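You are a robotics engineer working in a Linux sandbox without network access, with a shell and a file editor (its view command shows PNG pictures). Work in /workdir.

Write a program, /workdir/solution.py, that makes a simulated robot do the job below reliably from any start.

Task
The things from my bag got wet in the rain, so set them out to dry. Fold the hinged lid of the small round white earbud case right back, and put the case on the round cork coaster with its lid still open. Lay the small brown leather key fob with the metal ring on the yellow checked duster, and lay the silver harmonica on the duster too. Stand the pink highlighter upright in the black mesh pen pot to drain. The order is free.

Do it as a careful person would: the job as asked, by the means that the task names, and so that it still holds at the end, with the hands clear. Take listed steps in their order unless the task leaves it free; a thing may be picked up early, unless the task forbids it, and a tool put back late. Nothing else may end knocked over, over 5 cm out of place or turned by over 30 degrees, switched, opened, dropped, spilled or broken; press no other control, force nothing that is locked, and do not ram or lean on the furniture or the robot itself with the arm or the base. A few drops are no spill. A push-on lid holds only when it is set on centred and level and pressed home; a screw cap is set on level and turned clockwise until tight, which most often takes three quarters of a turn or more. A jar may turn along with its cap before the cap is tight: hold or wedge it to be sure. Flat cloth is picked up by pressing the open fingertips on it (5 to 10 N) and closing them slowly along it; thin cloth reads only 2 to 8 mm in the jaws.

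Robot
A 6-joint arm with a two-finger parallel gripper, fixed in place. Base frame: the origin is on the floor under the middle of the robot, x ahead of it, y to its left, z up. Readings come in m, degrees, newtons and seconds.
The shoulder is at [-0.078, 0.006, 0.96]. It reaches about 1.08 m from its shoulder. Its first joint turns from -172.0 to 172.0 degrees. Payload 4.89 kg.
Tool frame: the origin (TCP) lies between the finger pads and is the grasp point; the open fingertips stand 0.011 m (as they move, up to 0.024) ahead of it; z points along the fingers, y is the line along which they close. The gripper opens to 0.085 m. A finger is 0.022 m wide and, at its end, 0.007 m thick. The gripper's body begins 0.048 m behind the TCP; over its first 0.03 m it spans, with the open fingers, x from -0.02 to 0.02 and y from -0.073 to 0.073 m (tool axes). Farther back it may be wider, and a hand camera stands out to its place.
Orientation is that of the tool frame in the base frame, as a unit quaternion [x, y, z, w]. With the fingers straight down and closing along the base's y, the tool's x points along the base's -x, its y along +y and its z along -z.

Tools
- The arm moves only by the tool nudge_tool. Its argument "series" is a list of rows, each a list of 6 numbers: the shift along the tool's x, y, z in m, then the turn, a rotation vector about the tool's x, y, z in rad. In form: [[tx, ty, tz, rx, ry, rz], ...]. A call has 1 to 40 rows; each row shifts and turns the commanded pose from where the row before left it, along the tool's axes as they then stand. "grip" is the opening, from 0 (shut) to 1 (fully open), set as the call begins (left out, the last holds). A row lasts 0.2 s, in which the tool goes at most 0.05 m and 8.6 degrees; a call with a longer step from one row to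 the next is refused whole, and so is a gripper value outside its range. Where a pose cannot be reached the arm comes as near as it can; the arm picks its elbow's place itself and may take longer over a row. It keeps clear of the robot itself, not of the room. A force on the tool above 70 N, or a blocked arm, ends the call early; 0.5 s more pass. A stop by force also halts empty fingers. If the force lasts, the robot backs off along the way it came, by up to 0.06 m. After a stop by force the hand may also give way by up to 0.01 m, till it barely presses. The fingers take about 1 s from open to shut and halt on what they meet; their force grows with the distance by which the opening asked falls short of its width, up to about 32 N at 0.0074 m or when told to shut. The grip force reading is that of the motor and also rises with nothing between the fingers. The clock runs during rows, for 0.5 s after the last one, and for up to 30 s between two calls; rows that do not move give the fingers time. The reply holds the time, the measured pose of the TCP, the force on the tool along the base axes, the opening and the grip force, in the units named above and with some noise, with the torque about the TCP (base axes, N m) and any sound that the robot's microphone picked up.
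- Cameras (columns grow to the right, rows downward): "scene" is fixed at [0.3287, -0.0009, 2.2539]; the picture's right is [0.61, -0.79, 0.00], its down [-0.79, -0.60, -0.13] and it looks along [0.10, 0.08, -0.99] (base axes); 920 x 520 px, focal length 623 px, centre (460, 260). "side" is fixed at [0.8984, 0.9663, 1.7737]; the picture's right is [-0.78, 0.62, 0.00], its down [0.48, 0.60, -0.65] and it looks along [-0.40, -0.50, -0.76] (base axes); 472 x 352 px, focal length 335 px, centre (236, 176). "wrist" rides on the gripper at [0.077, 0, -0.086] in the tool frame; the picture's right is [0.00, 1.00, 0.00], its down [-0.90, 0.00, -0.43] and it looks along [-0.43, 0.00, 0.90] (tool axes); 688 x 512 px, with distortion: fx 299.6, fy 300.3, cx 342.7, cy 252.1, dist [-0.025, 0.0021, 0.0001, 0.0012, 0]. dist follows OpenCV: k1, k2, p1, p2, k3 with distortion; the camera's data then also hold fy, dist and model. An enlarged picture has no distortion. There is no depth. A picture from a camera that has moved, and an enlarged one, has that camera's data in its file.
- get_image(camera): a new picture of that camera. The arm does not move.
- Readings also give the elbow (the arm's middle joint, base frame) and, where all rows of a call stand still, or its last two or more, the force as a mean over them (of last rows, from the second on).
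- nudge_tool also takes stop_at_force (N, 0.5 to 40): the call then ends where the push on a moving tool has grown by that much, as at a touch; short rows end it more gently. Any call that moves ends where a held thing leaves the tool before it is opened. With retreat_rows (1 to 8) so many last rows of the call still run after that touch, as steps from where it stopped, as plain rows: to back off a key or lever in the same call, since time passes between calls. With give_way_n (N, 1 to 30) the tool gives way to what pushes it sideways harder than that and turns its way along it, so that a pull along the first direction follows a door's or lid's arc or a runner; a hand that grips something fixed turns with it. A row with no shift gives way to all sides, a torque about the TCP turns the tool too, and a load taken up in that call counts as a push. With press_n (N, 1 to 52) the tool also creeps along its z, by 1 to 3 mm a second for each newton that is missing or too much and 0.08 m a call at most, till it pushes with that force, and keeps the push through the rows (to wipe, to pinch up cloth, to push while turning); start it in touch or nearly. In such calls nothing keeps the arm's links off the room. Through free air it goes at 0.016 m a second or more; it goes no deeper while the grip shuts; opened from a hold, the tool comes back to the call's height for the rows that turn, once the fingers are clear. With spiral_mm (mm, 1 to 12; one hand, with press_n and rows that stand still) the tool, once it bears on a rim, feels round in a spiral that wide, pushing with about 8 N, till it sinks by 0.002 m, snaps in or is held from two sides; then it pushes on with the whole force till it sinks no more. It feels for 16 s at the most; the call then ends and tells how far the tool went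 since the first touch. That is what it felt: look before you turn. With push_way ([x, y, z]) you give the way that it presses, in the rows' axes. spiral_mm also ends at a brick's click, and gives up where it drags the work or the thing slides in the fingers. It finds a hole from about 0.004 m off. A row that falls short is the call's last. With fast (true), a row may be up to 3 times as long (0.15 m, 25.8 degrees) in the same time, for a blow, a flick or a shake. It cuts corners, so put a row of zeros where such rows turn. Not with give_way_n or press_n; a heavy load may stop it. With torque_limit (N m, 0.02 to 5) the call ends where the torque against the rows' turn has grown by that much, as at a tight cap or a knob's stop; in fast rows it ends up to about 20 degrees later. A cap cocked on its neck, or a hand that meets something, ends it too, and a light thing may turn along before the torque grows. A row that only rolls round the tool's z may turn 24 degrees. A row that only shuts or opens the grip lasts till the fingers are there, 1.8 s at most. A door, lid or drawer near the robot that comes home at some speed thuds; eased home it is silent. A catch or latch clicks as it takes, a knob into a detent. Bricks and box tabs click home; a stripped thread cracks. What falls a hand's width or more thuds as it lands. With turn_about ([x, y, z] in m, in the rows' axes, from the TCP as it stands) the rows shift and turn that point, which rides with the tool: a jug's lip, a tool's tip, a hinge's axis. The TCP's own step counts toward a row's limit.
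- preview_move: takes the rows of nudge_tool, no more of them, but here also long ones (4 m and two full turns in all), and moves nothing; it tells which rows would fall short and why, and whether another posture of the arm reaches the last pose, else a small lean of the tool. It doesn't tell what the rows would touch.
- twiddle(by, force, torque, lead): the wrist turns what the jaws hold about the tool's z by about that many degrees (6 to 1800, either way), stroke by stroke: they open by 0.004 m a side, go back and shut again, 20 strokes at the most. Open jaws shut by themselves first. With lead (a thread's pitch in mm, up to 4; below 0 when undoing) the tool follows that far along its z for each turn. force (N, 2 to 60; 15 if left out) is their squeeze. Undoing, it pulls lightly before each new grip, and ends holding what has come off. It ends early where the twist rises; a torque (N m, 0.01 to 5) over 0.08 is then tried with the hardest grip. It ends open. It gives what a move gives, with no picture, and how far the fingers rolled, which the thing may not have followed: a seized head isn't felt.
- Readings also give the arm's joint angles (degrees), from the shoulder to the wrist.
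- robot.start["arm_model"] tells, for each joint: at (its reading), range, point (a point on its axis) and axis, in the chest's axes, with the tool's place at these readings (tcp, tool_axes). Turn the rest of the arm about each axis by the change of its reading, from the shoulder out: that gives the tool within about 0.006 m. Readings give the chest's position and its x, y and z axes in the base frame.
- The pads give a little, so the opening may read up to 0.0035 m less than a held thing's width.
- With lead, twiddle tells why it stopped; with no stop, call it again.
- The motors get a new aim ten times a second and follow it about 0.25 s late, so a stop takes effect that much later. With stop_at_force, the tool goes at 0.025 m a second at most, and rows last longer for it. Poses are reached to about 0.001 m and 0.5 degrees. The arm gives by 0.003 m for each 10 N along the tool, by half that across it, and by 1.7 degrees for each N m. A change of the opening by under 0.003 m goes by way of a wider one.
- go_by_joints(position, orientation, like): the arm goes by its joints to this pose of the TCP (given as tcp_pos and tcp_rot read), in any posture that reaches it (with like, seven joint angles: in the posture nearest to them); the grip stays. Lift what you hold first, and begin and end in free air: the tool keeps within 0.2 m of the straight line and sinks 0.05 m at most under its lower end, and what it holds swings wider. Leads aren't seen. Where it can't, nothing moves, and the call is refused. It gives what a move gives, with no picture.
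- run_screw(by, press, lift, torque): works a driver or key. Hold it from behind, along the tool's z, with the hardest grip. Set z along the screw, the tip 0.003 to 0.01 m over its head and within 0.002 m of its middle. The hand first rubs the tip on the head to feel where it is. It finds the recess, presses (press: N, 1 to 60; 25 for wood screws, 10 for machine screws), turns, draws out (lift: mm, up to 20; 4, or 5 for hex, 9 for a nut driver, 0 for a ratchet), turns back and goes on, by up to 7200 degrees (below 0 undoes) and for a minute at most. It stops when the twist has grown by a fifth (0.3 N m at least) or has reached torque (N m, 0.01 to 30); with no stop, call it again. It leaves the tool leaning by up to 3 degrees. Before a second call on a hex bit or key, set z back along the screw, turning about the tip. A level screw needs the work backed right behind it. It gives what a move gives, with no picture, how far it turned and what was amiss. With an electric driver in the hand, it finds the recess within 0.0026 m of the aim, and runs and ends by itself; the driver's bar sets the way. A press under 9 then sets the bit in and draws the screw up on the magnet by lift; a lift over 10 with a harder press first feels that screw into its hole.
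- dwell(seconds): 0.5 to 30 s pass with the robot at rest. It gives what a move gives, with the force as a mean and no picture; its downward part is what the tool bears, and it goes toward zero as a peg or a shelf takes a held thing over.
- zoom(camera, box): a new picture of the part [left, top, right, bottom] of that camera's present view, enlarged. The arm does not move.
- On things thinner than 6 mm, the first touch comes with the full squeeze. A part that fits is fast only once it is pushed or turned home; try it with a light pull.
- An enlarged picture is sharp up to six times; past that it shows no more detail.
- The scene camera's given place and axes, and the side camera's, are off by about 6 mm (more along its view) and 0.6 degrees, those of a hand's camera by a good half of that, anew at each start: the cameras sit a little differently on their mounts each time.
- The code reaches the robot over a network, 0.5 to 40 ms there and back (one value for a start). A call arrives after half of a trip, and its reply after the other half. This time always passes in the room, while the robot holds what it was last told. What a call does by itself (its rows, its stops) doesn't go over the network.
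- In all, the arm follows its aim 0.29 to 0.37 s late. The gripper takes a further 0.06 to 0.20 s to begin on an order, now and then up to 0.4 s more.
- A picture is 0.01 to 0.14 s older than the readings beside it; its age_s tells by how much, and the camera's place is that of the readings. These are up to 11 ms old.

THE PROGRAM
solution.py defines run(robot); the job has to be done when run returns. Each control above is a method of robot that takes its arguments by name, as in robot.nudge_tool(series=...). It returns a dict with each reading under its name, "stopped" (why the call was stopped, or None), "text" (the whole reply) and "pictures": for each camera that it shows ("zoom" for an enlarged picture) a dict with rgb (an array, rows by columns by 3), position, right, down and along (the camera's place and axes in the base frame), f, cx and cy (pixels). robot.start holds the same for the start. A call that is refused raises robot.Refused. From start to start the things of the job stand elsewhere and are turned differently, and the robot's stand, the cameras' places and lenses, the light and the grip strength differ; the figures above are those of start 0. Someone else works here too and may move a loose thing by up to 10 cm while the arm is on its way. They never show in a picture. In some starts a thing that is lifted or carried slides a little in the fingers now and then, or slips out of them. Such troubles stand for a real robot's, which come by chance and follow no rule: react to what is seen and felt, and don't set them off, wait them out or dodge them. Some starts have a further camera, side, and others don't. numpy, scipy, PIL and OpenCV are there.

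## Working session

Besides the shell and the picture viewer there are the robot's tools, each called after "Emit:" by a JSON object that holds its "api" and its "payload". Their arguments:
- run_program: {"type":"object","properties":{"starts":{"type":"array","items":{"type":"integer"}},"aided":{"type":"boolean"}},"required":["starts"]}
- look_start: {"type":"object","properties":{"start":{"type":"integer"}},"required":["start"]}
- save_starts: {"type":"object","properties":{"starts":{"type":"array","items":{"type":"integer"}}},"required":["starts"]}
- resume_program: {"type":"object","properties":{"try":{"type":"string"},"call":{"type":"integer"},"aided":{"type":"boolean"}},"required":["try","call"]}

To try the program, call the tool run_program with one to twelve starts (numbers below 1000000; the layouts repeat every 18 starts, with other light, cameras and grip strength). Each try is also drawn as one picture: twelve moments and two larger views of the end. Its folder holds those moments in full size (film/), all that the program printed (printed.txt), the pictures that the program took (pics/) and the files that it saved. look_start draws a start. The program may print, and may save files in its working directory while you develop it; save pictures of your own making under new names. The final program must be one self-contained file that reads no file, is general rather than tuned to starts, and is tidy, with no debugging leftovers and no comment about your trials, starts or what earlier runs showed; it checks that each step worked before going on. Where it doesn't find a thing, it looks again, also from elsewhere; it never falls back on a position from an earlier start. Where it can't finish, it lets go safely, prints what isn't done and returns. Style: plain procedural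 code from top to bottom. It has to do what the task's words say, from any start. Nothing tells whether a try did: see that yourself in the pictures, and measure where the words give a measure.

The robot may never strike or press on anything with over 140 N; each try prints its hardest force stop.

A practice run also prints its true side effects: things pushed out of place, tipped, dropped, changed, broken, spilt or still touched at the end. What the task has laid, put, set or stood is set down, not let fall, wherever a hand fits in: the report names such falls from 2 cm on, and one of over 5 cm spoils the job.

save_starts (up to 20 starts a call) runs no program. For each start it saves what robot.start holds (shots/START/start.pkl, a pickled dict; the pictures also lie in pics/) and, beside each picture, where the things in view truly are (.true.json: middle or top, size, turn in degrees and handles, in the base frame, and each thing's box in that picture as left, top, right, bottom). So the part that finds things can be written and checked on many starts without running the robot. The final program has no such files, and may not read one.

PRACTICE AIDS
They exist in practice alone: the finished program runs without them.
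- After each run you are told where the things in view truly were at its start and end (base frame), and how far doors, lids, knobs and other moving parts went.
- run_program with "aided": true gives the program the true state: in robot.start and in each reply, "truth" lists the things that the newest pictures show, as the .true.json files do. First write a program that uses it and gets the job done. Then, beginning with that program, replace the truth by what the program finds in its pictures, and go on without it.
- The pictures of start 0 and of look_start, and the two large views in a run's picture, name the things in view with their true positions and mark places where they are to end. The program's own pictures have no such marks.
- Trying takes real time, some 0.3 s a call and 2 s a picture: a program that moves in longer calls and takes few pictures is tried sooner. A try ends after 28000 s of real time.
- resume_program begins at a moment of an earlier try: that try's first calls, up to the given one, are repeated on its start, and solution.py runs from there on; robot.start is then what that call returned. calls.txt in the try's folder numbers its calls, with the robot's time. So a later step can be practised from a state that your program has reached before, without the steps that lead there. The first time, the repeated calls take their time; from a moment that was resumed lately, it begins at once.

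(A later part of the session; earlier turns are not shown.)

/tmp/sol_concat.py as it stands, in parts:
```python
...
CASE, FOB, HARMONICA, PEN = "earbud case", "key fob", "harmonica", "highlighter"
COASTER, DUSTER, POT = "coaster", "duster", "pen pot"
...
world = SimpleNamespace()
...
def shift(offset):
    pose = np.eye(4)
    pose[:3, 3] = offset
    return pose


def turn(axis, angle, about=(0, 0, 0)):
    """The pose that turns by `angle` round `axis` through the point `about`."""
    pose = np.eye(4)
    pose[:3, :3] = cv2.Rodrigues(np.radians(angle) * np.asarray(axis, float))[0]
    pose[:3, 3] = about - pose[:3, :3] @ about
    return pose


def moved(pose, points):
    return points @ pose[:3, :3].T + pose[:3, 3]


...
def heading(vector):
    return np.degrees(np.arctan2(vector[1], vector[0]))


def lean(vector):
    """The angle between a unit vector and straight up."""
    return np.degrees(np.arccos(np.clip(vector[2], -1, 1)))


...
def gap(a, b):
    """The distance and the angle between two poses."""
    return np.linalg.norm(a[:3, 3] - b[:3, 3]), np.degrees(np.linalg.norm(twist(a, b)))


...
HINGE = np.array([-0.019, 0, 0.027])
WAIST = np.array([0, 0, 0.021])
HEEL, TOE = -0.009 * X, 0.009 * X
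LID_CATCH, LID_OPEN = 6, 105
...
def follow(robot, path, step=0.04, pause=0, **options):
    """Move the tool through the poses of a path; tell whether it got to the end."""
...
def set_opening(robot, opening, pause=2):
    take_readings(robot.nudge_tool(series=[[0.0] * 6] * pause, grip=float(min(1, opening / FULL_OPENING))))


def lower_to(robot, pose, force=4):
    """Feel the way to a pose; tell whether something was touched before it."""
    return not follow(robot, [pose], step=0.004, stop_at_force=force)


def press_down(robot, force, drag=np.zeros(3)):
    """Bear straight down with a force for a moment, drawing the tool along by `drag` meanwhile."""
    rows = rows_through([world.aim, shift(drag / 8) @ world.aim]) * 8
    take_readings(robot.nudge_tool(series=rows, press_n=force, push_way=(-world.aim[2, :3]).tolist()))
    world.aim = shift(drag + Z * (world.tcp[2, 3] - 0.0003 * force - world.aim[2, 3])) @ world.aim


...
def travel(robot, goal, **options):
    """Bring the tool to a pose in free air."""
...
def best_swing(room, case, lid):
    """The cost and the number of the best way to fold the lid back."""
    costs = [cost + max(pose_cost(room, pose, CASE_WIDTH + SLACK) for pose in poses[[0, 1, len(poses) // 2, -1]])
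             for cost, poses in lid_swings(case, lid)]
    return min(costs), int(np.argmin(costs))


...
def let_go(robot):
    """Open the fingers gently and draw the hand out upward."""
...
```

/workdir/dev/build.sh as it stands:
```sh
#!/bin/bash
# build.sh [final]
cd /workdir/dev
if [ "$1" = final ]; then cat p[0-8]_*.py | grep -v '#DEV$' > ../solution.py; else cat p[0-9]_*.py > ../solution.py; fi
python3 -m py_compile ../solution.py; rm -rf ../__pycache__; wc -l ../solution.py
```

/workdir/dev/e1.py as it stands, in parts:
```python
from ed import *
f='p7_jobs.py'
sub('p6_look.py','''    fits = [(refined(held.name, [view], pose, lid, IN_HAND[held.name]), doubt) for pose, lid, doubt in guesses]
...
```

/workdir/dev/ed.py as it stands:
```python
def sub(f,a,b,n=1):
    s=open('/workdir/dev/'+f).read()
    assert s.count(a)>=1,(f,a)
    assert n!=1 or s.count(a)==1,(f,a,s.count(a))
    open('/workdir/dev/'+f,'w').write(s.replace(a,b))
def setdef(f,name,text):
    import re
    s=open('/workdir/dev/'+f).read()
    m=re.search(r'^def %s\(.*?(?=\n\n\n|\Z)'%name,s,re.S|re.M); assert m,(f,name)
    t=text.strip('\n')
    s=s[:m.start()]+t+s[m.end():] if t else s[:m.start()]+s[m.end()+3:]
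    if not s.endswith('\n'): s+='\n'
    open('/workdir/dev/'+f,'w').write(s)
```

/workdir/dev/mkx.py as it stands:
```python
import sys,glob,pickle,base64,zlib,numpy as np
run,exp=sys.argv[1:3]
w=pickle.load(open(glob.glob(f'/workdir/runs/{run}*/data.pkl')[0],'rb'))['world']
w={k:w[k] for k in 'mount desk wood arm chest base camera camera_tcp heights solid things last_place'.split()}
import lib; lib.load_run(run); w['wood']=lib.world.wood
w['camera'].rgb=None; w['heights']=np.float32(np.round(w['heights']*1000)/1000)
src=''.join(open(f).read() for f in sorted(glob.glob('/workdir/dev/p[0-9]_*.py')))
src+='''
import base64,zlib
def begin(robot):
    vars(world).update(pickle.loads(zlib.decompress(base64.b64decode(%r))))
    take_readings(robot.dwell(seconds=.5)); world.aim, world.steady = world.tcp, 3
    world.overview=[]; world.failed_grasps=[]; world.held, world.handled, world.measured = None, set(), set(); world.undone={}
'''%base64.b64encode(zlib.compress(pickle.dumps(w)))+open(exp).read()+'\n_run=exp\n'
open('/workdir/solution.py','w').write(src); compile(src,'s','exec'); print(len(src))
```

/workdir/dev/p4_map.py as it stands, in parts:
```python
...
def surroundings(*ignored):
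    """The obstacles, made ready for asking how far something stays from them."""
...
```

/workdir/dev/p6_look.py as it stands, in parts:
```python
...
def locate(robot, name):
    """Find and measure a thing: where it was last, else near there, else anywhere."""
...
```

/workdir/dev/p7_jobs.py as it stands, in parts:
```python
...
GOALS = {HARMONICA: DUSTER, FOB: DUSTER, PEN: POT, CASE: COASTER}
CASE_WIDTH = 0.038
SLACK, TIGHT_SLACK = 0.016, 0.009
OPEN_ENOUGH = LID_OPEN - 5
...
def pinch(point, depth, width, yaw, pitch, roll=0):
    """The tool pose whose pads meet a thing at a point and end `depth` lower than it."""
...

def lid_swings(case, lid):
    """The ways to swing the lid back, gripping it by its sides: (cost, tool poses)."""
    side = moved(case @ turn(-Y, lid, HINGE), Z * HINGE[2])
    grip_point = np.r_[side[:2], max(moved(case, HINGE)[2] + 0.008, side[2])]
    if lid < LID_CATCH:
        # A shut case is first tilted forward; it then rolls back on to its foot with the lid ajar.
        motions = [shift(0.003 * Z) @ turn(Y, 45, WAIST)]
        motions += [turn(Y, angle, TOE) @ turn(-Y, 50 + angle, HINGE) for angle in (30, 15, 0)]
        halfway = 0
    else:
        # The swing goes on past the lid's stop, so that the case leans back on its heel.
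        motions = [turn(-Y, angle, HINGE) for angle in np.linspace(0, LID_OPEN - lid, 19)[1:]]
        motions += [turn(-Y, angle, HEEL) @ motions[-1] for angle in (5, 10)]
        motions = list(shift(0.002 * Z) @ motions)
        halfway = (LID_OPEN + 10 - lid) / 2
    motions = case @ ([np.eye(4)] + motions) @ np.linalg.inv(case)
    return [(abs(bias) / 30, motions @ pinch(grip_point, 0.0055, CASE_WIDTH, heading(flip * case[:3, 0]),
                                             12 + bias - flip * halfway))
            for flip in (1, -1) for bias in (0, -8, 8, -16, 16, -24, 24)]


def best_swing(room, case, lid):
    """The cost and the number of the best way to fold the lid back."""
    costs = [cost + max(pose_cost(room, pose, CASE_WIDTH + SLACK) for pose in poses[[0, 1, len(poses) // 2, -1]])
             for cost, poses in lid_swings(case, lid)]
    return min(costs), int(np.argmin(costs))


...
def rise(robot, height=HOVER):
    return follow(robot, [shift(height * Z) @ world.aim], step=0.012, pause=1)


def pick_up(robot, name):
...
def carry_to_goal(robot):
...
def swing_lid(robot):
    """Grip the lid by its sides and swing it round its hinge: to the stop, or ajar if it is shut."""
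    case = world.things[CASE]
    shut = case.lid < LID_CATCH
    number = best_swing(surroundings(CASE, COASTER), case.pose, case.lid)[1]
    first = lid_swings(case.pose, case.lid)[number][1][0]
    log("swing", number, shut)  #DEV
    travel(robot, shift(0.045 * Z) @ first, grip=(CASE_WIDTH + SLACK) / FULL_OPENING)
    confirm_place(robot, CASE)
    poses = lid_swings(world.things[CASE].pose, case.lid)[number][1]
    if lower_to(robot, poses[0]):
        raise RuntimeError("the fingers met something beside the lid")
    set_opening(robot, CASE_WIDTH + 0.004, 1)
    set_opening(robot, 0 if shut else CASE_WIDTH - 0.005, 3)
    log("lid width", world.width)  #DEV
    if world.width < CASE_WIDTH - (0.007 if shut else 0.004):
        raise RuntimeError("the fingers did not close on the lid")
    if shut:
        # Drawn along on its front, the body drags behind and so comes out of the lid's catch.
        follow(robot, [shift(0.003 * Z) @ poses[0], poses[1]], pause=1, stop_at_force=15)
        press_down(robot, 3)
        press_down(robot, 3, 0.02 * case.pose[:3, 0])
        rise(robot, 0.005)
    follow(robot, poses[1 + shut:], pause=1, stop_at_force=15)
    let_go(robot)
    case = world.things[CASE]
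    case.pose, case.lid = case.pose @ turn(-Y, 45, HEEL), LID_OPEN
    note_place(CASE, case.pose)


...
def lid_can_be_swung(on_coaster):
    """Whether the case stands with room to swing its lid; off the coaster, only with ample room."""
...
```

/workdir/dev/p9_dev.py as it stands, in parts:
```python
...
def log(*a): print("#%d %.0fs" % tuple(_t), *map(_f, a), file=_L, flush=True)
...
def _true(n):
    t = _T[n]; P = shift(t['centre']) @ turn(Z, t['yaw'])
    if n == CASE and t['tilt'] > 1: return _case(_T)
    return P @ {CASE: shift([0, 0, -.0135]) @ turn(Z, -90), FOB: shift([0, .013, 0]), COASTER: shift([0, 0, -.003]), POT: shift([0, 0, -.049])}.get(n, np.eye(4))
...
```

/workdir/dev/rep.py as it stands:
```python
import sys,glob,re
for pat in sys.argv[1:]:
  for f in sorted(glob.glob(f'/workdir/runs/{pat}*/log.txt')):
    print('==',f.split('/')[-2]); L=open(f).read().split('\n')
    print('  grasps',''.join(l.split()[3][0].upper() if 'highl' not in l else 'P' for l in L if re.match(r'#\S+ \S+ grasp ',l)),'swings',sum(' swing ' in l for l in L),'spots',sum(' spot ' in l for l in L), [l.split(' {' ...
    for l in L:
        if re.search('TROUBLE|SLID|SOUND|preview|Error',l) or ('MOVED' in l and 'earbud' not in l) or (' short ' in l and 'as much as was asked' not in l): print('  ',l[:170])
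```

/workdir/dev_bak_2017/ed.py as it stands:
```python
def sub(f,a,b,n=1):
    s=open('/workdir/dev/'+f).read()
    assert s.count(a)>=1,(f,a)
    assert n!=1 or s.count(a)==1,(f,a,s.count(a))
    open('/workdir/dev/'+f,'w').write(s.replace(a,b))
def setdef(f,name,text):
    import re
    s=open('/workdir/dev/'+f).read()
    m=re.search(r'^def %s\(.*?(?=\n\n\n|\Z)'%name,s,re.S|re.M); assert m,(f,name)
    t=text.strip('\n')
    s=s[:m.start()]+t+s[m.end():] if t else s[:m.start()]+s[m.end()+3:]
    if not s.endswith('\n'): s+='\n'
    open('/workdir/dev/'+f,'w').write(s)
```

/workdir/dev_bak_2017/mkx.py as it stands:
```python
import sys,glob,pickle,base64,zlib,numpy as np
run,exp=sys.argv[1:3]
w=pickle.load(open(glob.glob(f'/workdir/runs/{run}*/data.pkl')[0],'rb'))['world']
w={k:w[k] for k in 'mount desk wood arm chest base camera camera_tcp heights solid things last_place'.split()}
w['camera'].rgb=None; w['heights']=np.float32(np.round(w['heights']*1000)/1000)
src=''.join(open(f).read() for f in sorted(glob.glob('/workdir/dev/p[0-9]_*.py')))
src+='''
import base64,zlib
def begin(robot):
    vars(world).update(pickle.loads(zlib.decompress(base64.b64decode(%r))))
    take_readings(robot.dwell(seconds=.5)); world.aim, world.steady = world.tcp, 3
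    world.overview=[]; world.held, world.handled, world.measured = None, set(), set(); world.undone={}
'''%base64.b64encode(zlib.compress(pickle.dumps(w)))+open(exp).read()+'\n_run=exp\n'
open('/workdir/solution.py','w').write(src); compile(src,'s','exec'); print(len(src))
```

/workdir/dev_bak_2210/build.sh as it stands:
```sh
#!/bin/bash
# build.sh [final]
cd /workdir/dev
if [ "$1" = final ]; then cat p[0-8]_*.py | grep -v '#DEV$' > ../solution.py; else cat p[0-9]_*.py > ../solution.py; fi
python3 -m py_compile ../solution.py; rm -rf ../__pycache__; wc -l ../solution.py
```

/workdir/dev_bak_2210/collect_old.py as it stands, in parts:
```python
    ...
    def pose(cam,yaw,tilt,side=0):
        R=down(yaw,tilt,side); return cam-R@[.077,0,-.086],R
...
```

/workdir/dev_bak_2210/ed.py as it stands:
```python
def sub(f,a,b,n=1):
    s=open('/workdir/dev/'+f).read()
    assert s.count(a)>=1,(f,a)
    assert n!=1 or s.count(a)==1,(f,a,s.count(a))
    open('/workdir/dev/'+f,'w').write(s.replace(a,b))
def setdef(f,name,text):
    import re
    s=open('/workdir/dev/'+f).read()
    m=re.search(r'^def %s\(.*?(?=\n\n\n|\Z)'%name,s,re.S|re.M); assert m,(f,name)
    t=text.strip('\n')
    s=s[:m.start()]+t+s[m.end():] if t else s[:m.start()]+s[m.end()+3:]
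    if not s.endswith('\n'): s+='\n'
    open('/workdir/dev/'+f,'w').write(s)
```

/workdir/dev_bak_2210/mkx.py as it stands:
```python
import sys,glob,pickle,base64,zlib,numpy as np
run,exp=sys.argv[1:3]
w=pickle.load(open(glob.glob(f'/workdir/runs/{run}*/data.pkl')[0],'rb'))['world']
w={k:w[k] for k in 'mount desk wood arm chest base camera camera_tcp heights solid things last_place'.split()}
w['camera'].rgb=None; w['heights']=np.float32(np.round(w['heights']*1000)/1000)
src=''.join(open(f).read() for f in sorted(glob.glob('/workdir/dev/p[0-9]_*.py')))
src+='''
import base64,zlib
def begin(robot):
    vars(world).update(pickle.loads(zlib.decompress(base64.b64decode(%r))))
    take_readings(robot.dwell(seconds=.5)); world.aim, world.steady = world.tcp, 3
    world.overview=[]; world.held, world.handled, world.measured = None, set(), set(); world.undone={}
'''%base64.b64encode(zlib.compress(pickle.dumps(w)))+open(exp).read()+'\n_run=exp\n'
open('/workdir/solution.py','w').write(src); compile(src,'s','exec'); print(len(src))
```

Emit:
{"api": "resume_program", "payload": {"try": "021_start43", "call": 295, "aided": true}}

```text
start 43: the program ran to its end; ended at 1708 s after 688 calls; force stops 0; side effects: none; picture: runs/028_start43/film.png
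truly, at the start (base frame, m): earbud case lid middle [0.332, 0.757, 0.796], turned to 29.7 degrees (shut 0.0, open 105.0); earbud case middle [0.326, 0.756, 0.767], turned -84.0 degrees; coaster middle [0.471, 0.402, 0.753], turned 98.0 degrees; key fob middle [0.498, 0.831, 0.756], turned -47.0 degrees; duster middle [0.449, 0.225, 0.751], its own corners [[0.338, 0.105, 0.751], [0.553, 0.11, 0.753], [0.551, 0.329, 0.753], [0.336, 0.325, 0.752]], 100% lying open; harmonica middle [0.541, 0.542, 0.76], turned 52.0 degrees; highlighter middle [0.452, 0.595, 0.758], turned -109.0 degrees; pen pot middle [0.683, 0.511, 0.799], turned -74.0 degrees; main fader middle [0.628, 0.238, 0.802], slid to 0.0 (shut 0.0, open 0.06); computer fader middle [0.628, 0.3, 0.802], slid to 0.0 (shut 0.0, open 0.06); aa battery middle [0.602, 0.15, 0.757], turned 70.0 degrees; keyboard fader middle [0.628, 0.344, 0.802], slid to 0.0 (shut 0.0, open 0.06); aa battery middle [0.633, 0.138, 0.757], turned 95.0 degrees; microphone fader middle [0.628, 0.388, 0.802], slid to 0.0 (shut 0.0, open 0.06); right charger spring middle [0.645, 0.03, 0.771], slid to -0.0 (shut 0.0, open 0.004); crumpled paper middle [0.606, -0.013, 0.769], turned 0.0 degrees
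truly, at the end (base frame, m): earbud case lid middle [0.489, 0.385, 0.799], turned to 105.0 degrees (shut 0.0, open 105.0); earbud case middle [0.47, 0.409, 0.77], turned -142.0 degrees; coaster middle [0.474, 0.404, 0.753], turned 97.0 degrees; key fob middle [0.458, 0.199, 0.754], turned -165.0 degrees; duster middle [0.449, 0.225, 0.751], its own corners [[0.338, 0.105, 0.751], [0.553, 0.11, 0.753], [0.551, 0.329, 0.753], [0.336, 0.325, 0.752]], 100% lying open; harmonica middle [0.445, 0.266, 0.761], turned 0.0 degrees; highlighter middle [0.681, 0.511, 0.815], turned -56.0 degrees; pen pot middle [0.683, 0.511, 0.799], turned -73.0 degrees; microphone fader middle [0.628, 0.388, 0.802], slid to 0.0 (shut 0.0, open 0.06); keyboard fader middle [0.628, 0.344, 0.802], slid to 0.0 (shut 0.0, open 0.06); computer fader middle [0.628, 0.3, 0.802], slid to 0.0 (shut 0.0, open 0.06); main fader middle [0.628, 0.238, 0.802], slid to 0.0 (shut 0.0, open 0.06); microphone gain knob middle [0.742, 0.388, 0.803], turned to -135.0 degrees (shut -135.0, open 135.0); keyboard gain knob middle [0.742, 0.344, 0.803], turned to -135.0 degrees (shut -135.0, open 135.0); computer gain knob middle [0.742, 0.3, 0.803], turned to -135.0 degrees (shut -135.0, open 135.0); mixer middle [0.72, 0.31, 0.772], turned -90.0 degrees
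truly, parts that move: earbud case lid turns from 0 (shut) to 105 (open) degrees: 29.7 at the start, -0 to 105 on the way, 105 at the end; main fader slides from 0 (shut) to 60 (open) mm: 0 at the start, 0 to 0 on the way, 0 at the end; computer fader slides from 0 (shut) to 60 (open) mm: 0 at the start, 0 to 0 on the way, 0 at the end; keyboard fader slides from 0 (shut) to 60 (open) mm: 0 at the start, 0 to 0 on the way, 0 at the end; microphone fader slides from 0 (shut) to 60 (open) mm: 0 at the start, 0 to 0 on the way, 0 at the end; right charger spring slides from 0 (shut) to 4 (open) mm: -0 at the start, -0 to -0 on the way, -0 at the end; G5 piano key turns from 0 (shut) to 3 (open) degrees: -0 at the start, -0 to -0 on the way, -0 at the end; F5 piano key turns from 0 (shut) to 3 (open) degrees: -0 at the start, -0 to -0 on the way, -0 at the end
```

```bash
cd /workdir/dev; grep -v "as much as was asked\|fit coaster\|in hand" ../runs/028_start43/log.txt | cut -c1-150 | sed 's/earbud case/C/; s/around [0-9.]* //' | head -64
```

```text
#2 413s X now t 0 [0.449, 0.402, 0.77] l 29.8 w 0.0537 [0.471, 0.403, 0.753]
#4 417s SOUND heard: click
#6 420s X shut t 0 [0.448, 0.402, 0.77] l -0 w 0.0002 [0.471, 0.403, 0.753]
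#31 438s fit C [0.4489,0.4011,0.7564] -179.8 lean 0 lid 0 score 0.82 colour 0.75 ERR [0.9,-0.9,-0.1] 0.2 tilt 0 lid -0.0
#31 438s can swing 1.72
#31 438s swing 0 True
#34 449s fit C [0.4488,0.401,0.7564] -179.8 lean 0 lid 0 score 0.80 colour 0.73 ERR [0.8,-1.0,-0.1] 0.2 tilt 0 lid -0.0
#37 455s lid width 0.0326
#38 457s MOVED C [0.448, 0.4, 0.77] -90 [0.453, 0.401, 0.775] -90 44 last seen 37 tcp [0.4525,0.3998,0.8106]
#40 462s MOVED C [0.453, 0.401, 0.772] -90 [0.445, 0.401, 0.773] -90 75 last seen 39 tcp [0.4269,0.4009,0.8035]
#42 465s MOVED C [0.445, 0.4, 0.776] -90 [0.463, 0.395, 0.771] -93 70 last seen 41 tcp [0.407,0.4004,0.8067]
#42 465s SOUND heard: click
#58 480s fit C [0.4759,0.3921,0.7672] 76.67 lean 71 lid 0 score 0.71 colour 0.76 ERR [0.4,-0.7,0.7] -143.9 tilt 70 lid -0.0
#58 480s grasp C 2.514 open 0.054 [0.448,0.3975,0.7878] z [0.7009,-0.1376,-0.6999] y [-0.1926,-0.9813,0.0] [47.0,39.6,0.0,124.9,192.8,127.3,
#61 514s fit C [0.4755,0.3921,0.7672] 76.67 lean 71 lid 0 score 0.74 colour 0.73 ERR [-0.0,-0.6,0.7] -143.9 tilt 70 lid -0.0
#63 518s fit C [0.4755,0.3921,0.7672] 76.67 lean 71 lid 0 score 0.72 colour 0.48 ERR [-0.0,-0.7,0.7] -143.9 tilt 70 lid -0.0
#65 522s width 0.0376
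#67 523s sits C False ERR [0.2,-0.6,0.9] -143.3 tilt 70 lid -0.0
#67 523s place C 2.577 [0.4661,0.3785,0.7904] z [0.4004,0.1616,-0.902] x [-0.8374,-0.3352,-0.4317] [30.7,29.1,0.0,129.6,184.0,93.8,8.0]
#70 544s sits C False ERR [-0.2,-0.0,0.4] -119.9 tilt 1 lid 0.3
#74 548s down True -4.167e-05 0.0376
#75 548s sits C False ERR [-0.4,-0.0,-0.1] -119.9 tilt 1 lid -0.0
#78 554s inhand down 0.0376 ERR [-0.6,0.5,0.1] -119.9 tilt 1 lid -0.0
#94 569s fit C [0.4778,0.3818,0.7564] 44.89 lean 0 lid 0 score 0.83 colour 0.75 ERR [0.8,-0.2,-0.1] -0.1 tilt 0 lid -0.0
#94 569s can swing inf
#94 569s grasp C 2.004 open 0.054 [0.4778,0.3818,0.7873] z [-0.0,0.0,-1.0] y [-0.7058,0.7084,0.0] [28.7,28.5,0.0,112.4,140.9,90.0,-16.2] 0.0
#97 589s fit C [0.4775,0.3819,0.7564] 44.89 lean 0 lid 0 score 0.78 colour 0.67 ERR [0.5,-0.1,-0.1] -0.1 tilt 0 lid -0.0
#99 594s fit C [0.4777,0.3817,0.7564] 44.89 lean 0 lid 0 score 0.73 colour 0.12 ERR [0.7,-0.3,-0.1] -0.1 tilt 0 lid -0.0
#101 597s width 0.0377
#103 598s sits C False ERR [-0.1,-0.2,0.3] -0.1 tilt 0 lid -0.0
#103 598s place C 2.819 [0.4661,0.4198,0.7871] z [0.0007,-0.0025,-1.0] x [0.2593,-0.9658,0.0026] [32.8,30.2,0.0,109.2,139.4,90.1,-72.3]
#106 618s sits C False ERR [0.6,0.4,0.1] -0.1 tilt 0 lid 0.0
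#110 622s down True 0.0001292 0.0377
#111 622s sits C False ERR [0.2,0.2,-0.0] -0.1 tilt 0 lid -0.0
#114 628s inhand down 0.0377 ERR [-0.6,0.4,-0.0] -0.1 tilt 0 lid -0.0
#130 643s fit C [0.4672,0.422,0.7564] 105.1 lean 0 lid 0 score 0.83 colour 0.74 ERR [1.2,0.0,-0.1] 0.1 tilt 0 lid -0.0
#130 643s can swing 1.925
#130 643s swing 7 True
#133 654s fit C [0.467,0.422,0.7564] 105.1 lean 0 lid 0 score 0.81 colour 0.71 ERR [1.0,-0.0,-0.1] 0.1 tilt 0 lid -0.0
#136 660s lid width 0.0328
#137 663s MOVED C [0.468, 0.423, 0.77] -165 [0.47, 0.416, 0.775] -165 45 last seen 136 tcp [0.4667,0.4268,0.8108]
#139 667s MOVED C [0.47, 0.416, 0.772] -165 [0.468, 0.425, 0.773] -165 76 last seen 138 tcp [0.4618,0.4475,0.7976]
#141 672s MOVED C [0.468, 0.425, 0.777] -165 [0.471, 0.412, 0.771] -165 10 last seen 140 tcp [0.4562,0.467,0.8004]
#157 688s fit C [0.4727,0.4093,0.7564] 104.4 lean 0 lid 28.01 score 0.82 colour 0.73 ERR [0.7,-0.7,-0.1] 0.4 tilt 0 lid 27.4
#157 688s can swing 1.924
#157 688s swing 7 False
#160 700s fit C [0.4725,0.4096,0.7564] 104.3 lean 0 lid 27.97 score 0.79 colour 0.57 ERR [0.5,-0.4,-0.1] 0.3 tilt 0 lid 27.4
#163 706s lid width 0.0381
#165 712s MOVED C [0.474, 0.405, 0.773] -166 [0.477, 0.381, 0.772] -166 57 last seen 164 tcp [0.4844,0.3627,0.8124]
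#180 727s fit C [0.4753,0.3913,0.7641] 107.7 lean 57 lid 105.1 score 0.83 colour 0.61 ERR [0.6,-0.8,-0.5] 0.0 tilt 57 lid 105.0
#180 727s grasp C 2.068 open 0.054 [0.4805,0.366,0.7904] z [-0.1209,0.5843,-0.8025] y [0.9792,0.2027,0.0] [11.1,28.6,0.0,123.9,152.0,53.4,89
#183 756s fit C [0.4751,0.3908,0.7641] 107.9 lean 57 lid 103.9 score 0.80 colour 0.59 ERR [0.4,-1.3,-0.5] 0.1 tilt 57 lid 105.0
#185 760s fit C [0.4752,0.3909,0.7641] 107.7 lean 57 lid 105.2 score 0.80 colour 0.50 ERR [0.5,-1.2,-0.5] -0.0 tilt 57 lid 105.0
#187 764s width 0.0377
#189 765s sits C False ERR [-0.0,-1.3,0.2] 2.0 tilt 57 lid 104.9
#189 765s place C 1.55 [0.4612,0.4128,0.7917] z [0.2243,-0.2564,-0.9402] x [-0.6284,0.6994,-0.3406] [40.7,31.7,0.0,108.8,140.7,109.9,88.7]
#192 776s sits C False ERR [0.8,-0.6,0.6] 1.1 tilt 1 lid 105.0
#196 780s down True 0.0005943 0.0377
#197 780s sits C False ERR [1.0,-0.5,0.4] 1.1 tilt 1 lid 105.0
#200 786s inhand down 0.0377 ERR [0.6,-0.9,0.4] 1.1 tilt 1 lid 105.0
#216 802s fit C [0.4666,0.408,0.7564] 133.7 lean 0 lid 104.7 score 0.79 colour 0.43 ERR [0.6,0.0,-0.1] -0.3 tilt 0 lid 105.0
#217 802s X again t 0 [0.466, 0.408, 0.77] l 105 w 0.0852 [0.472, 0.403, 0.753]
#224 826s SOUND heard: click
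#227 830s X shut t 0 [0.465, 0.408, 0.77] l -0 w 0.0535 [0.472, 0.404, 0.753]
```

```bash
cd /workdir/dev; cat > pry.sh <<'E'
awk '/swing [0-9]+ True/{p=1} p&&/lid width|MOVED|SOUND|short.*left/{print} p&&/lid width/{q=1} q&&/fit earbud/{print;p=0;q=0}' ../runs/$1*/log.txt | sed 's/earbud case/C/; s/around.*ERR//; s/last seen.*//; s/MOVED C \[[^]]*\] [-0-9]* //' | cut -c1-130
E
bash pry.sh 028 | tail -n +12
```

```text
#246 860s lid width 0.0316
#249 867s [0.454, 0.419, 0.772] -136 35 
#251 872s [0.46, 0.414, 0.792] -136 60 
#252 874s [0.49, 0.394, 0.771] -144 70 
#267 889s fit C [0.4824,0.4026,0.7662] 46.37 lean 71 lid 0  [1.3,-0.4,-0.2] -37.5 tilt 70 lid 0.0
#309 985s lid width 0.0328
#310 987s [0.472, 0.421, 0.777] -104 45 
#311 989s [0.472, 0.421, 0.771] -104 46 
#312 992s [0.463, 0.422, 0.773] -104 77 
#314 995s [0.488, 0.418, 0.771] -106 70 
#314 995s SOUND heard: click
#314 995s short stopped in row 10: the held thing left the tool; the commanded pose is now the measured one True 0.03544 35.46 [1.
#330 1011s fit C [0.5008,0.4162,0.7664] 119.6 lean 71 lid 0  [0.2,-0.1,-0.0] -1.9 tilt 70 lid -0.0
#372 1110s lid width 0.0327
#373 1112s [0.472, 0.417, 0.776] -164 45 
#375 1116s [0.47, 0.425, 0.773] -164 77 
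#377 1122s [0.475, 0.41, 0.771] -163 15 
#393 1137s fit C [0.4759,0.4058,0.7564] 109.9 lean 0 lid 33.7  [0.9,-0.2,-0.1] -0.1 tilt 0 lid 32.9
#482 1310s lid width 0.0341
#483 1312s [0.473, 0.404, 0.774] -121 45 
#485 1316s [0.466, 0.408, 0.773] -121 76 
#487 1320s [0.474, 0.408, 0.771] -120 70 
#487 1320s SOUND heard: click
#487 1320s short stopped in row 12: the held thing left the tool; the commanded pose is now the measured one True 0.02575 14.56 [0
#503 1337s fit C [0.485,0.4,0.7664] -164 lean 71 lid 0  [1.0,-0.3,0.0] 3.3 tilt 70 lid -0.0
#545 1444s lid width 0.0312
#546 1446s [0.466, 0.413, 0.772] -136 45 
#548 1451s [0.46, 0.419, 0.773] -136 75 
#550 1454s [0.459, 0.415, 0.771] -137 70 
#550 1454s SOUND heard: click
#550 1454s short stopped in row 10: the held thing left the tool; the commanded pose is now the measured one True 0.0362 36.16 [2.
#566 1471s fit C [0.4691,0.4056,0.767] -131.7 lean 71 lid 0  [0.2,-0.4,0.6] 137.7 tilt 70 lid -0.0
#608 1576s lid width 0.0331
#609 1578s [0.455, 0.396, 0.773] 166 45 
#611 1582s [0.457, 0.404, 0.773] 166 77 
#613 1588s [0.452, 0.392, 0.771] 167 12 
#629 1603s fit C [0.4528,0.3882,0.7564] 73.95 lean 0 lid 38.29  [0.8,-0.8,-0.1] -0.1 tilt 0 lid 37.2
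```

```bash
cd /workdir/dev; python3 - <<'E'
from ed import *
sub('p7_jobs.py','''        motions = [shift(0.003 * Z) @ turn(Y, 45, WAIST)]
''','''        tilted = shift(0.005 * Z) @ turn(Y, 45, WAIST)
        motions = [shift(0.005 * Z), shift(-DRAG * X) @ tilted]
        motions += [tilted @ turn(-Y, angle, HINGE) for angle in range(0, 96, 19)]
''')
sub('p7_jobs.py','poses[[0, 1, len(poses) // 2, -1]]','poses[[0, 2, len(poses) // 2, -1]]')
sub('p7_jobs.py','''CASE_WIDTH = 0.038
''','''CASE_WIDTH, DRAG = 0.038, 0.018
''')
sub('p7_jobs.py','''        follow(robot, [shift(0.003 * Z) @ poses[0], poses[1]], pause=1, stop_at_force=15)
        press_down(robot, 3)
        press_down(robot, 3, 0.02 * case.pose[:3, 0])
        rise(robot, 0.005)
    follow(robot, poses[1 + shut:], pause=1, stop_at_force=15)''','''        follow(robot, poses[1:3], pause=1, stop_at_force=15)
        press_down(robot, 3)
        press_down(robot, 3, DRAG * case.pose[:3, 0])
    follow(robot, poses[3 if shut else 1:], pause=1, stop_at_force=15)''')
sub('p7_jobs.py','set_opening(robot, 0 if shut else CASE_WIDTH - 0.005, 3)','set_opening(robot, CASE_WIDTH - (SQUEEZE if shut else 0.005), 3)')
E
cat > x13.py <<'E'
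def exp(robot):
    global SQUEEZE
    begin(robot)
    def tr(tag):
        r=robot.get_image(camera="wrist"); t=_T[CASE]; P=_true(CASE); l=_T[CASE+' lid']
        log('X',tag,'t',t['tilt'],t['centre'],'l',l['now'],'w',world.width,_T[COASTER]['centre'])
        world.things[CASE]=SimpleNamespace(pose=P,lid=l['now']); return world.things[CASE]
    c=tr('now')
    for SQUEEZE in (.005,.008,.005,.008,.005,.008,.0065,.0065,.012):
        if lean(c.pose[:3,2])>10:
            locate(robot,CASE); world.measured.clear(); pick_up(robot,CASE); carry_to_goal(robot); c=tr('stood')
        c.pose[2,3]=.7564; yaw=heading(c.pose[:3,0])
        if c.lid>1:
            T=pinch(moved(c.pose,np.array([0,0,.04])),.001,.001,yaw,0)
            if gap(T,world.aim)[1]>110: T=T@turn(Z,180)
            travel(robot,shift(.045*Z)@T,grip=0); set_opening(robot,0); lower_to(robot,T,3); rise(robot,.05); c=tr('shut'); c.pose[2,3]=.7564
        if not lid_can_be_swung(True):
            pick_up(robot,CASE); carry_to_goal(robot); c=tr('turned'); c.pose[2,3]=.7564
        swing_lid(robot); c=tr('RESULT %g'%SQUEEZE)
E
python3 mkx.py 021_start43 x13.py
```

```text
164751
```

Emit:
{"api": "resume_program", "payload": {"try": "021_start43", "call": 295, "aided": true}}

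```text
start 43: the program ran to its end; ended at 1102 s after 324 calls; force stops 0; side effects: none; picture: runs/029_start43/film.png
truly, at the start (base frame, m): earbud case lid middle [0.332, 0.757, 0.796], turned to 29.7 degrees (shut 0.0, open 105.0); earbud case middle [0.326, 0.756, 0.767], turned -84.0 degrees; coaster middle [0.471, 0.402, 0.753], turned 98.0 degrees; key fob middle [0.498, 0.831, 0.756], turned -47.0 degrees; duster middle [0.449, 0.225, 0.751], its own corners [[0.338, 0.105, 0.751], [0.553, 0.11, 0.753], [0.551, 0.329, 0.753], [0.336, 0.325, 0.752]], 100% lying open; harmonica middle [0.541, 0.542, 0.76], turned 52.0 degrees; highlighter middle [0.452, 0.595, 0.758], turned -109.0 degrees; pen pot middle [0.683, 0.511, 0.799], turned -74.0 degrees; main fader middle [0.628, 0.238, 0.802], slid to 0.0 (shut 0.0, open 0.06); computer fader middle [0.628, 0.3, 0.802], slid to 0.0 (shut 0.0, open 0.06); aa battery middle [0.602, 0.15, 0.757], turned 70.0 degrees; keyboard fader middle [0.628, 0.344, 0.802], slid to 0.0 (shut 0.0, open 0.06); aa battery middle [0.633, 0.138, 0.757], turned 95.0 degrees; microphone fader middle [0.628, 0.388, 0.802], slid to 0.0 (shut 0.0, open 0.06); right charger spring middle [0.645, 0.03, 0.771], slid to -0.0 (shut 0.0, open 0.004); crumpled paper middle [0.606, -0.013, 0.769], turned 0.0 degrees
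truly, at the end (base frame, m): earbud case lid middle [0.485, 0.396, 0.801], turned to 41.4 degrees (shut 0.0, open 105.0); earbud case middle [0.495, 0.394, 0.77], turned 75.0 degrees; coaster middle [0.472, 0.403, 0.753], turned 97.0 degrees; key fob middle [0.458, 0.199, 0.754], turned -165.0 degrees; duster middle [0.449, 0.225, 0.751], its own corners [[0.338, 0.105, 0.751], [0.553, 0.11, 0.753], [0.551, 0.329, 0.753], [0.336, 0.325, 0.752]], 100% lying open; harmonica middle [0.445, 0.266, 0.761], turned 0.0 degrees; highlighter middle [0.681, 0.511, 0.815], turned -56.0 degrees; pen pot middle [0.683, 0.511, 0.799], turned -73.0 degrees; microphone fader middle [0.628, 0.388, 0.802], slid to 0.0 (shut 0.0, open 0.06); keyboard fader middle [0.628, 0.344, 0.802], slid to 0.0 (shut 0.0, open 0.06); computer fader middle [0.628, 0.3, 0.802], slid to 0.0 (shut 0.0, open 0.06); main fader middle [0.628, 0.238, 0.802], slid to 0.0 (shut 0.0, open 0.06); microphone gain knob middle [0.742, 0.388, 0.803], turned to -135.0 degrees (shut -135.0, open 135.0); mixer middle [0.72, 0.31, 0.772], turned -90.0 degrees; keyboard gain knob middle [0.742, 0.344, 0.803], turned to -135.0 degrees (shut -135.0, open 135.0); computer gain knob middle [0.742, 0.3, 0.803], turned to -135.0 degrees (shut -135.0, open 135.0)
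truly, parts that move: earbud case lid turns from 0 (shut) to 105 (open) degrees: 29.7 at the start, -0 to 42.6 on the way, 41.4 at the end; main fader slides from 0 (shut) to 60 (open) mm: 0 at the start, 0 to 0 on the way, 0 at the end; computer fader slides from 0 (shut) to 60 (open) mm: 0 at the start, 0 to 0 on the way, 0 at the end; keyboard fader slides from 0 (shut) to 60 (open) mm: 0 at the start, 0 to 0 on the way, 0 at the end; microphone fader slides from 0 (shut) to 60 (open) mm: 0 at the start, 0 to 0 on the way, 0 at the end; right charger spring slides from 0 (shut) to 4 (open) mm: -0 at the start, -0 to -0 on the way, -0 at the end; microphone gain knob turns from -135 (shut) to 135 (open) degrees: -135 at the start, -135 to -135 on the way, -135 at the end; keyboard gain knob turns from -135 (shut) to 135 (open) degrees: -135 at the start, -135 to -135 on the way, -135 at the end
```

```bash
cd /workdir/dev; grep -E "RESULT|lid width|left the" ../runs/029_start43/log.txt | cut -c1-130
```

```text
#14 433s lid width 0.0335
#22 451s X RESULT 0.005 t 70 [0.453, 0.409, 0.771] l 0 w 0.0508 [0.471, 0.403, 0.753]
#65 544s lid width 0.0336
#73 561s X RESULT 0.008 t 0 [0.47, 0.42, 0.77] l 40.4 w 0.0483 [0.471, 0.403, 0.753]
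#85 582s lid width 0.034
#93 600s X RESULT 0.005 t 0 [0.476, 0.418, 0.77] l -0 w 0.0506 [0.471, 0.403, 0.753]
#99 611s lid width 0.0328
#103 622s short stopped in row 17: the held thing left the tool; the commanded pose is now the measured one True 0.0231 3.588 [1.0
#107 627s X RESULT 0.008 t 70 [0.473, 0.411, 0.771] l 0 w 0.0456 [0.472, 0.403, 0.753]
#174 776s lid width 0.0336
#178 786s short stopped in row 10: the held thing left the tool; the commanded pose is now the measured one True 0.03941 50.41 [1.
#182 791s X RESULT 0.005 t 70 [0.401, 0.408, 0.765] l -0 w 0.0393 [0.472, 0.402, 0.753]
#237 920s lid width 0.0312
#245 938s X RESULT 0.008 t 0 [0.454, 0.408, 0.77] l -0 w 0.0456 [0.472, 0.402, 0.753]
#251 950s lid width 0.0336
#255 958s short stopped in row 3: the held thing left the tool; the commanded pose is now the measured one True 0.057 94.03 [0.0, 
#259 963s X RESULT 0.0065 t 70 [0.45, 0.402, 0.771] l -0 w 0.0475 [0.472, 0.402, 0.753]
#302 1054s lid width 0.0338
#310 1072s X RESULT 0.0065 t 0 [0.496, 0.395, 0.77] l -0 w 0.0484 [0.472, 0.403, 0.753]
#316 1085s lid width 0.0336
#324 1102s X RESULT 0.012 t 0 [0.495, 0.394, 0.77] l 41.4 w 0.0489 [0.472, 0.403, 0.753]
```

```bash
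cd /workdir/dev; python3 - <<'E'
from ed import *
setdef('p7_jobs.py','lid_swings','''
def lid_swings(case, lid):
    """The ways to swing the lid back, gripping it by its sides: (cost, tool poses)."""
    if lid < LID_CATCH:
        # A shut case is first tilted forward; it then rolls back on to its foot with the lid ajar.
        tilted = shift(0.005 * Z) @ turn(Y, 45, WAIST)
        motions = [shift(0.005 * Z), shift(-DRAG * X) @ tilted]
        motions += [tilted @ turn(-Y, angle, HINGE) for angle in range(0, 96, 19)]
        motions += [turn(Y, angle, TOE) @ turn(-Y, 50 + angle, HINGE) for angle in (30, 15, 0)]
        height, depth, pitches = 0.0045, 0.003, (0, 0)
    else:
        # The swing goes on past the lid's stop, so that the case leans back on its heel.
        motions = [turn(-Y, angle, HINGE) for angle in np.linspace(0, LID_OPEN - lid, 19)[1:]]
        motions += [turn(-Y, angle, HEEL) @ motions[-1] for angle in (5, 10)]
        motions = list(shift(0.002 * Z) @ motions)
        half = (LID_OPEN + 10 - lid) / 2
        height, depth, pitches = 0.0075, 0.0055, (12 - half, 12 + half)
    motions = case @ ([np.eye(4)] + motions) @ np.linalg.inv(case)
    side = moved(case @ turn(-Y, lid, HINGE), Z * HINGE[2])
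    side[2] = max(side[2], moved(case, HINGE)[2] + height)
    return [(abs(bias) / 30, motions @ pinch(side, depth, CASE_WIDTH, heading(case[:3, 0]) + flip, pitch + bias))
            for flip, pitch in zip((0, 180), pitches) for bias in (0, -8, 8, -16, 16, -24, 24)]
''')
sub('x13.py','(.005,.008,.005,.008,.005,.008,.0065,.0065,.012)','(.012,.005,.012,.005,.012,.005,.012,.008,.008)')
E
python3 mkx.py 021_start43 x13.py
```

```text
164790
```

Emit:
{"api": "resume_program", "payload": {"try": "021_start43", "call": 295, "aided": true}}

```text
start 43: the program crashed; ended at 461 s after 28 calls; force stops 0; side effects: none; picture: runs/030_start43/film.png
truly, at the start (base frame, m): earbud case lid middle [0.332, 0.757, 0.796], turned to 29.7 degrees (shut 0.0, open 105.0); earbud case middle [0.326, 0.756, 0.767], turned -84.0 degrees; coaster middle [0.471, 0.402, 0.753], turned 98.0 degrees; key fob middle [0.498, 0.831, 0.756], turned -47.0 degrees; duster middle [0.449, 0.225, 0.751], its own corners [[0.338, 0.105, 0.751], [0.553, 0.11, 0.753], [0.551, 0.329, 0.753], [0.336, 0.325, 0.752]], 100% lying open; harmonica middle [0.541, 0.542, 0.76], turned 52.0 degrees; highlighter middle [0.452, 0.595, 0.758], turned -109.0 degrees; pen pot middle [0.683, 0.511, 0.799], turned -74.0 degrees; main fader middle [0.628, 0.238, 0.802], slid to 0.0 (shut 0.0, open 0.06); computer fader middle [0.628, 0.3, 0.802], slid to 0.0 (shut 0.0, open 0.06); aa battery middle [0.602, 0.15, 0.757], turned 70.0 degrees; keyboard fader middle [0.628, 0.344, 0.802], slid to 0.0 (shut 0.0, open 0.06); aa battery middle [0.633, 0.138, 0.757], turned 95.0 degrees; microphone fader middle [0.628, 0.388, 0.802], slid to 0.0 (shut 0.0, open 0.06); right charger spring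 middle [0.645, 0.03, 0.771], slid to -0.0 (shut 0.0, open 0.004); crumpled paper middle [0.606, -0.013, 0.769], turned 0.0 degrees
truly, at the end (base frame, m): earbud case lid middle [0.499, 0.386, 0.778], turned to 0.0 degrees (shut 0.0, open 105.0); earbud case middle [0.48, 0.39, 0.771], turned -96.0 degrees; coaster middle [0.471, 0.403, 0.753], turned 97.0 degrees; key fob middle [0.458, 0.199, 0.754], turned -165.0 degrees; duster middle [0.449, 0.225, 0.751], its own corners [[0.338, 0.105, 0.751], [0.553, 0.11, 0.753], [0.551, 0.329, 0.753], [0.336, 0.325, 0.752]], 100% lying open; harmonica middle [0.445, 0.266, 0.761], turned 0.0 degrees; highlighter middle [0.681, 0.511, 0.815], turned -56.0 degrees; pen pot middle [0.683, 0.511, 0.799], turned -73.0 degrees; microphone fader middle [0.628, 0.388, 0.802], slid to 0.0 (shut 0.0, open 0.06); keyboard fader middle [0.628, 0.344, 0.802], slid to 0.0 (shut 0.0, open 0.06); computer fader middle [0.628, 0.3, 0.802], slid to 0.0 (shut 0.0, open 0.06); main fader middle [0.628, 0.238, 0.802], slid to 0.0 (shut 0.0, open 0.06); microphone gain knob middle [0.742, 0.388, 0.803], turned to -135.0 degrees (shut -135.0, open 135.0); mixer middle [0.72, 0.31, 0.772], turned -90.0 degrees; keyboard gain knob middle [0.742, 0.344, 0.803], turned to -135.0 degrees (shut -135.0, open 135.0); computer gain knob middle [0.742, 0.3, 0.803], turned to -135.0 degrees (shut -135.0, open 135.0)
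truly, parts that move: earbud case lid turns from 0 (shut) to 105 (open) degrees: 29.7 at the start, -0 to 44.6 on the way, 0 at the end; main fader slides from 0 (shut) to 60 (open) mm: 0 at the start, 0 to 0 on the way, 0 at the end; computer fader slides from 0 (shut) to 60 (open) mm: 0 at the start, 0 to 0 on the way, 0 at the end; keyboard fader slides from 0 (shut) to 60 (open) mm: 0 at the start, 0 to 0 on the way, 0 at the end; microphone fader slides from 0 (shut) to 60 (open) mm: 0 at the start, 0 to 0 on the way, 0 at the end; right charger spring slides from 0 (shut) to 4 (open) mm: -0 at the start, -0 to -0 on the way, -0 at the end; microphone gain knob turns from -135 (shut) to 135 (open) degrees: -135 at the start, -135 to -135 on the way, -135 at the end; keyboard gain knob turns from -135 (shut) to 135 (open) degrees: -135 at the start, -135 to -135 on the way, -135 at the end
Traceback (most recent call last):
  File "solution.py", line 1659, in run
    try: _run(_Proxy(robot))
         ~~~~^^^^^^^^^^^^^^^
  File "solution.py", line 1690, in exp
    pick_up(robot,CASE); carry_to_goal(robot); c=tr('turned'); c.pose[2,3]=.7564
    ~~~~~~~^^^^^^^^^^^^
  File "solution.py", line 1354, in pick_up
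    grasp = choose_grasp(name)
  File "solution.py", line 1305, in choose_grasp
    raise LookupError(f"no way was found to grip the {name}")
LookupError: no way was found to grip the earbud case
```

```bash
cd /workdir/dev; grep -E "RESULT|lid width|left the|swing . |swing .. " ../runs/030_start43/log.txt | cut -c1-100
```

```text
#8 422s swing 0 True
#14 433s lid width 0.0361
#22 451s X RESULT 0.012 t 0 [0.454, 0.402, 0.77] l 44.6 w 0.0514 [0.471, 0.403, 0.753]
```

```bash
cd /workdir/dev; python3 - <<'E'
from ed import *
s=open('x13.py').read()
a=s.index("            T=pinch"); b=s.index("        if not lid_can")
s=s[:a]+'''            number=best_swing(surroundings(CASE,COASTER),c.pose,0)[1]; T=lid_swings(c.pose,0)[number][1][0]
            P=[c.pose@turn(-Y,a,HINGE)@np.linalg.inv(c.pose)@shift(.001*Z)@T for a in np.linspace(c.lid,-2,8)]
            travel(robot,shift(.045*Z)@P[0],grip=.054/.085); lower_to(robot,P[0]); set_opening(robot,.042,1); set_opening(robot,.033,3)
            follow(robot,P[1:],pause=1); let_go(robot); c=tr('shut'); c.pose[2,3]=.7564
            if c.lid>1 or lean(c.pose[:3,2])>10: continue
        c.pose[2,3]+=np.random.uniform(-.0007,.0007)
'''+s[b:]
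open('x13.py','w').write(s)
E
python3 mkx.py 021_start43 x13.py
```

```text
165075
```

Emit:
{"api": "resume_program", "payload": {"try": "021_start43", "call": 295, "aided": true}}

```text
start 43: the program ran to its end; ended at 937 s after 262 calls; force stops 0; side effects: none; picture: runs/031_start43/film.png
truly, at the start (base frame, m): earbud case lid middle [0.332, 0.757, 0.796], turned to 29.7 degrees (shut 0.0, open 105.0); earbud case middle [0.326, 0.756, 0.767], turned -84.0 degrees; coaster middle [0.471, 0.402, 0.753], turned 98.0 degrees; key fob middle [0.498, 0.831, 0.756], turned -47.0 degrees; duster middle [0.449, 0.225, 0.751], its own corners [[0.338, 0.105, 0.751], [0.553, 0.11, 0.753], [0.551, 0.329, 0.753], [0.336, 0.325, 0.752]], 100% lying open; harmonica middle [0.541, 0.542, 0.76], turned 52.0 degrees; highlighter middle [0.452, 0.595, 0.758], turned -109.0 degrees; pen pot middle [0.683, 0.511, 0.799], turned -74.0 degrees; main fader middle [0.628, 0.238, 0.802], slid to 0.0 (shut 0.0, open 0.06); computer fader middle [0.628, 0.3, 0.802], slid to 0.0 (shut 0.0, open 0.06); aa battery middle [0.602, 0.15, 0.757], turned 70.0 degrees; keyboard fader middle [0.628, 0.344, 0.802], slid to 0.0 (shut 0.0, open 0.06); aa battery middle [0.633, 0.138, 0.757], turned 95.0 degrees; microphone fader middle [0.628, 0.388, 0.802], slid to 0.0 (shut 0.0, open 0.06); right charger spring middle [0.645, 0.03, 0.771], slid to -0.0 (shut 0.0, open 0.004); crumpled paper middle [0.606, -0.013, 0.769], turned 0.0 degrees
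truly, at the end (base frame, m): earbud case lid middle [0.484, 0.362, 0.801], turned to 42.8 degrees (shut 0.0, open 105.0); earbud case middle [0.485, 0.372, 0.77], turned 176.0 degrees; coaster middle [0.471, 0.402, 0.753], turned 97.0 degrees; key fob middle [0.458, 0.199, 0.754], turned -165.0 degrees; duster middle [0.449, 0.225, 0.751], its own corners [[0.338, 0.105, 0.751], [0.553, 0.11, 0.753], [0.551, 0.329, 0.753], [0.336, 0.325, 0.752]], 100% lying open; harmonica middle [0.445, 0.266, 0.761], turned 0.0 degrees; highlighter middle [0.681, 0.511, 0.815], turned -56.0 degrees; pen pot middle [0.683, 0.511, 0.799], turned -73.0 degrees; keyboard fader middle [0.628, 0.344, 0.802], slid to 0.0 (shut 0.0, open 0.06); microphone fader middle [0.628, 0.388, 0.802], slid to 0.0 (shut 0.0, open 0.06); computer fader middle [0.628, 0.3, 0.802], slid to 0.0 (shut 0.0, open 0.06); main fader middle [0.628, 0.238, 0.802], slid to 0.0 (shut 0.0, open 0.06); mixer middle [0.72, 0.31, 0.772], turned -90.0 degrees; aa battery middle [0.602, 0.15, 0.757], turned 70.0 degrees; keyboard gain knob middle [0.742, 0.344, 0.803], turned to -135.0 degrees (shut -135.0, open 135.0); microphone gain knob middle [0.742, 0.388, 0.803], turned to -135.0 degrees (shut -135.0, open 135.0)
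truly, parts that move: earbud case lid turns from 0 (shut) to 105 (open) degrees: 29.7 at the start, -0 to 50.1 on the way, 42.8 at the end; main fader slides from 0 (shut) to 60 (open) mm: 0 at the start, 0 to 0 on the way, 0 at the end; computer fader slides from 0 (shut) to 60 (open) mm: 0 at the start, 0 to 0 on the way, 0 at the end; keyboard fader slides from 0 (shut) to 60 (open) mm: 0 at the start, 0 to 0 on the way, 0 at the end; microphone fader slides from 0 (shut) to 60 (open) mm: 0 at the start, 0 to 0 on the way, 0 at the end; right charger spring slides from 0 (shut) to 4 (open) mm: -0 at the start, -0 to -0 on the way, -0 at the end; microphone gain knob turns from -135 (shut) to 135 (open) degrees: -135 at the start, -135 to -135 on the way, -135 at the end; keyboard gain knob turns from -135 (shut) to 135 (open) degrees: -135 at the start, -135 to -135 on the way, -135 at the end
```

```bash
cd /workdir/dev; grep -E "RESULT|lid width|left the|swing . |swing .. " ../runs/031_start43/log.txt | cut -c1-80
```

```text
#12 430s swing 0 True
#18 439s lid width 0.0352
#26 457s X RESULT 0.012 t 0 [0.452, 0.401, 0.77] l 44.8 w 0.0512 [0.471, 0.403, 
#36 474s swing 0 True
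#42 483s lid width 0.0355
#50 501s X RESULT 0.005 t 70 [0.473, 0.408, 0.771] l -0 w 0.0487 [0.471, 0.403, 
#87 586s swing 0 True
#93 600s lid width 0.0363
#101 617s X RESULT 0.012 t 0 [0.489, 0.393, 0.77] l 49 w 0.0514 [0.471, 0.403, 0
#111 634s swing 0 True
#117 644s lid width 0.0355
#125 662s X RESULT 0.005 t 0 [0.488, 0.395, 0.77] l -0 w 0.0512 [0.471, 0.403, 0
#125 662s swing 0 True
#131 673s lid width 0.0353
#139 691s X RESULT 0.012 t 0 [0.486, 0.392, 0.77] l 47.6 w 0.0503 [0.471, 0.403,
#149 708s swing 0 True
#155 717s lid width 0.0349
#159 725s short stopped in row 2: the held thing left the tool; the commanded po
#163 731s X RESULT 0.005 t 70 [0.492, 0.375, 0.771] l -0 w 0.0486 [0.471, 0.402,
#200 814s swing 0 True
#206 827s lid width 0.0361
#214 845s X RESULT 0.012 t 0 [0.488, 0.385, 0.77] l 49.4 w 0.051 [0.471, 0.402, 
#224 861s swing 0 True
#230 870s lid width 0.0353
#238 888s X RESULT 0.008 t 0 [0.487, 0.38, 0.77] l 45.1 w 0.0502 [0.471, 0.402, 
#248 909s swing 9 True
#254 919s lid width 0.0336
#262 936s X RESULT 0.008 t 0 [0.485, 0.372, 0.77] l 42.8 w 0.049 [0.471, 0.402, 
```

```bash
cd /workdir/dev; python3 - <<'E'
from ed import *
sub('p7_jobs.py','set_opening(robot, CASE_WIDTH - (SQUEEZE if shut else 0.005), 3)','set_opening(robot, 0 if shut else CASE_WIDTH - 0.005, 3)')
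sub('rep.py',"sum(' swing ' in l for l in L)","sum('s swing ' in l for l in L)")
E
./build.sh
```

```text
1666 ../solution.py
```

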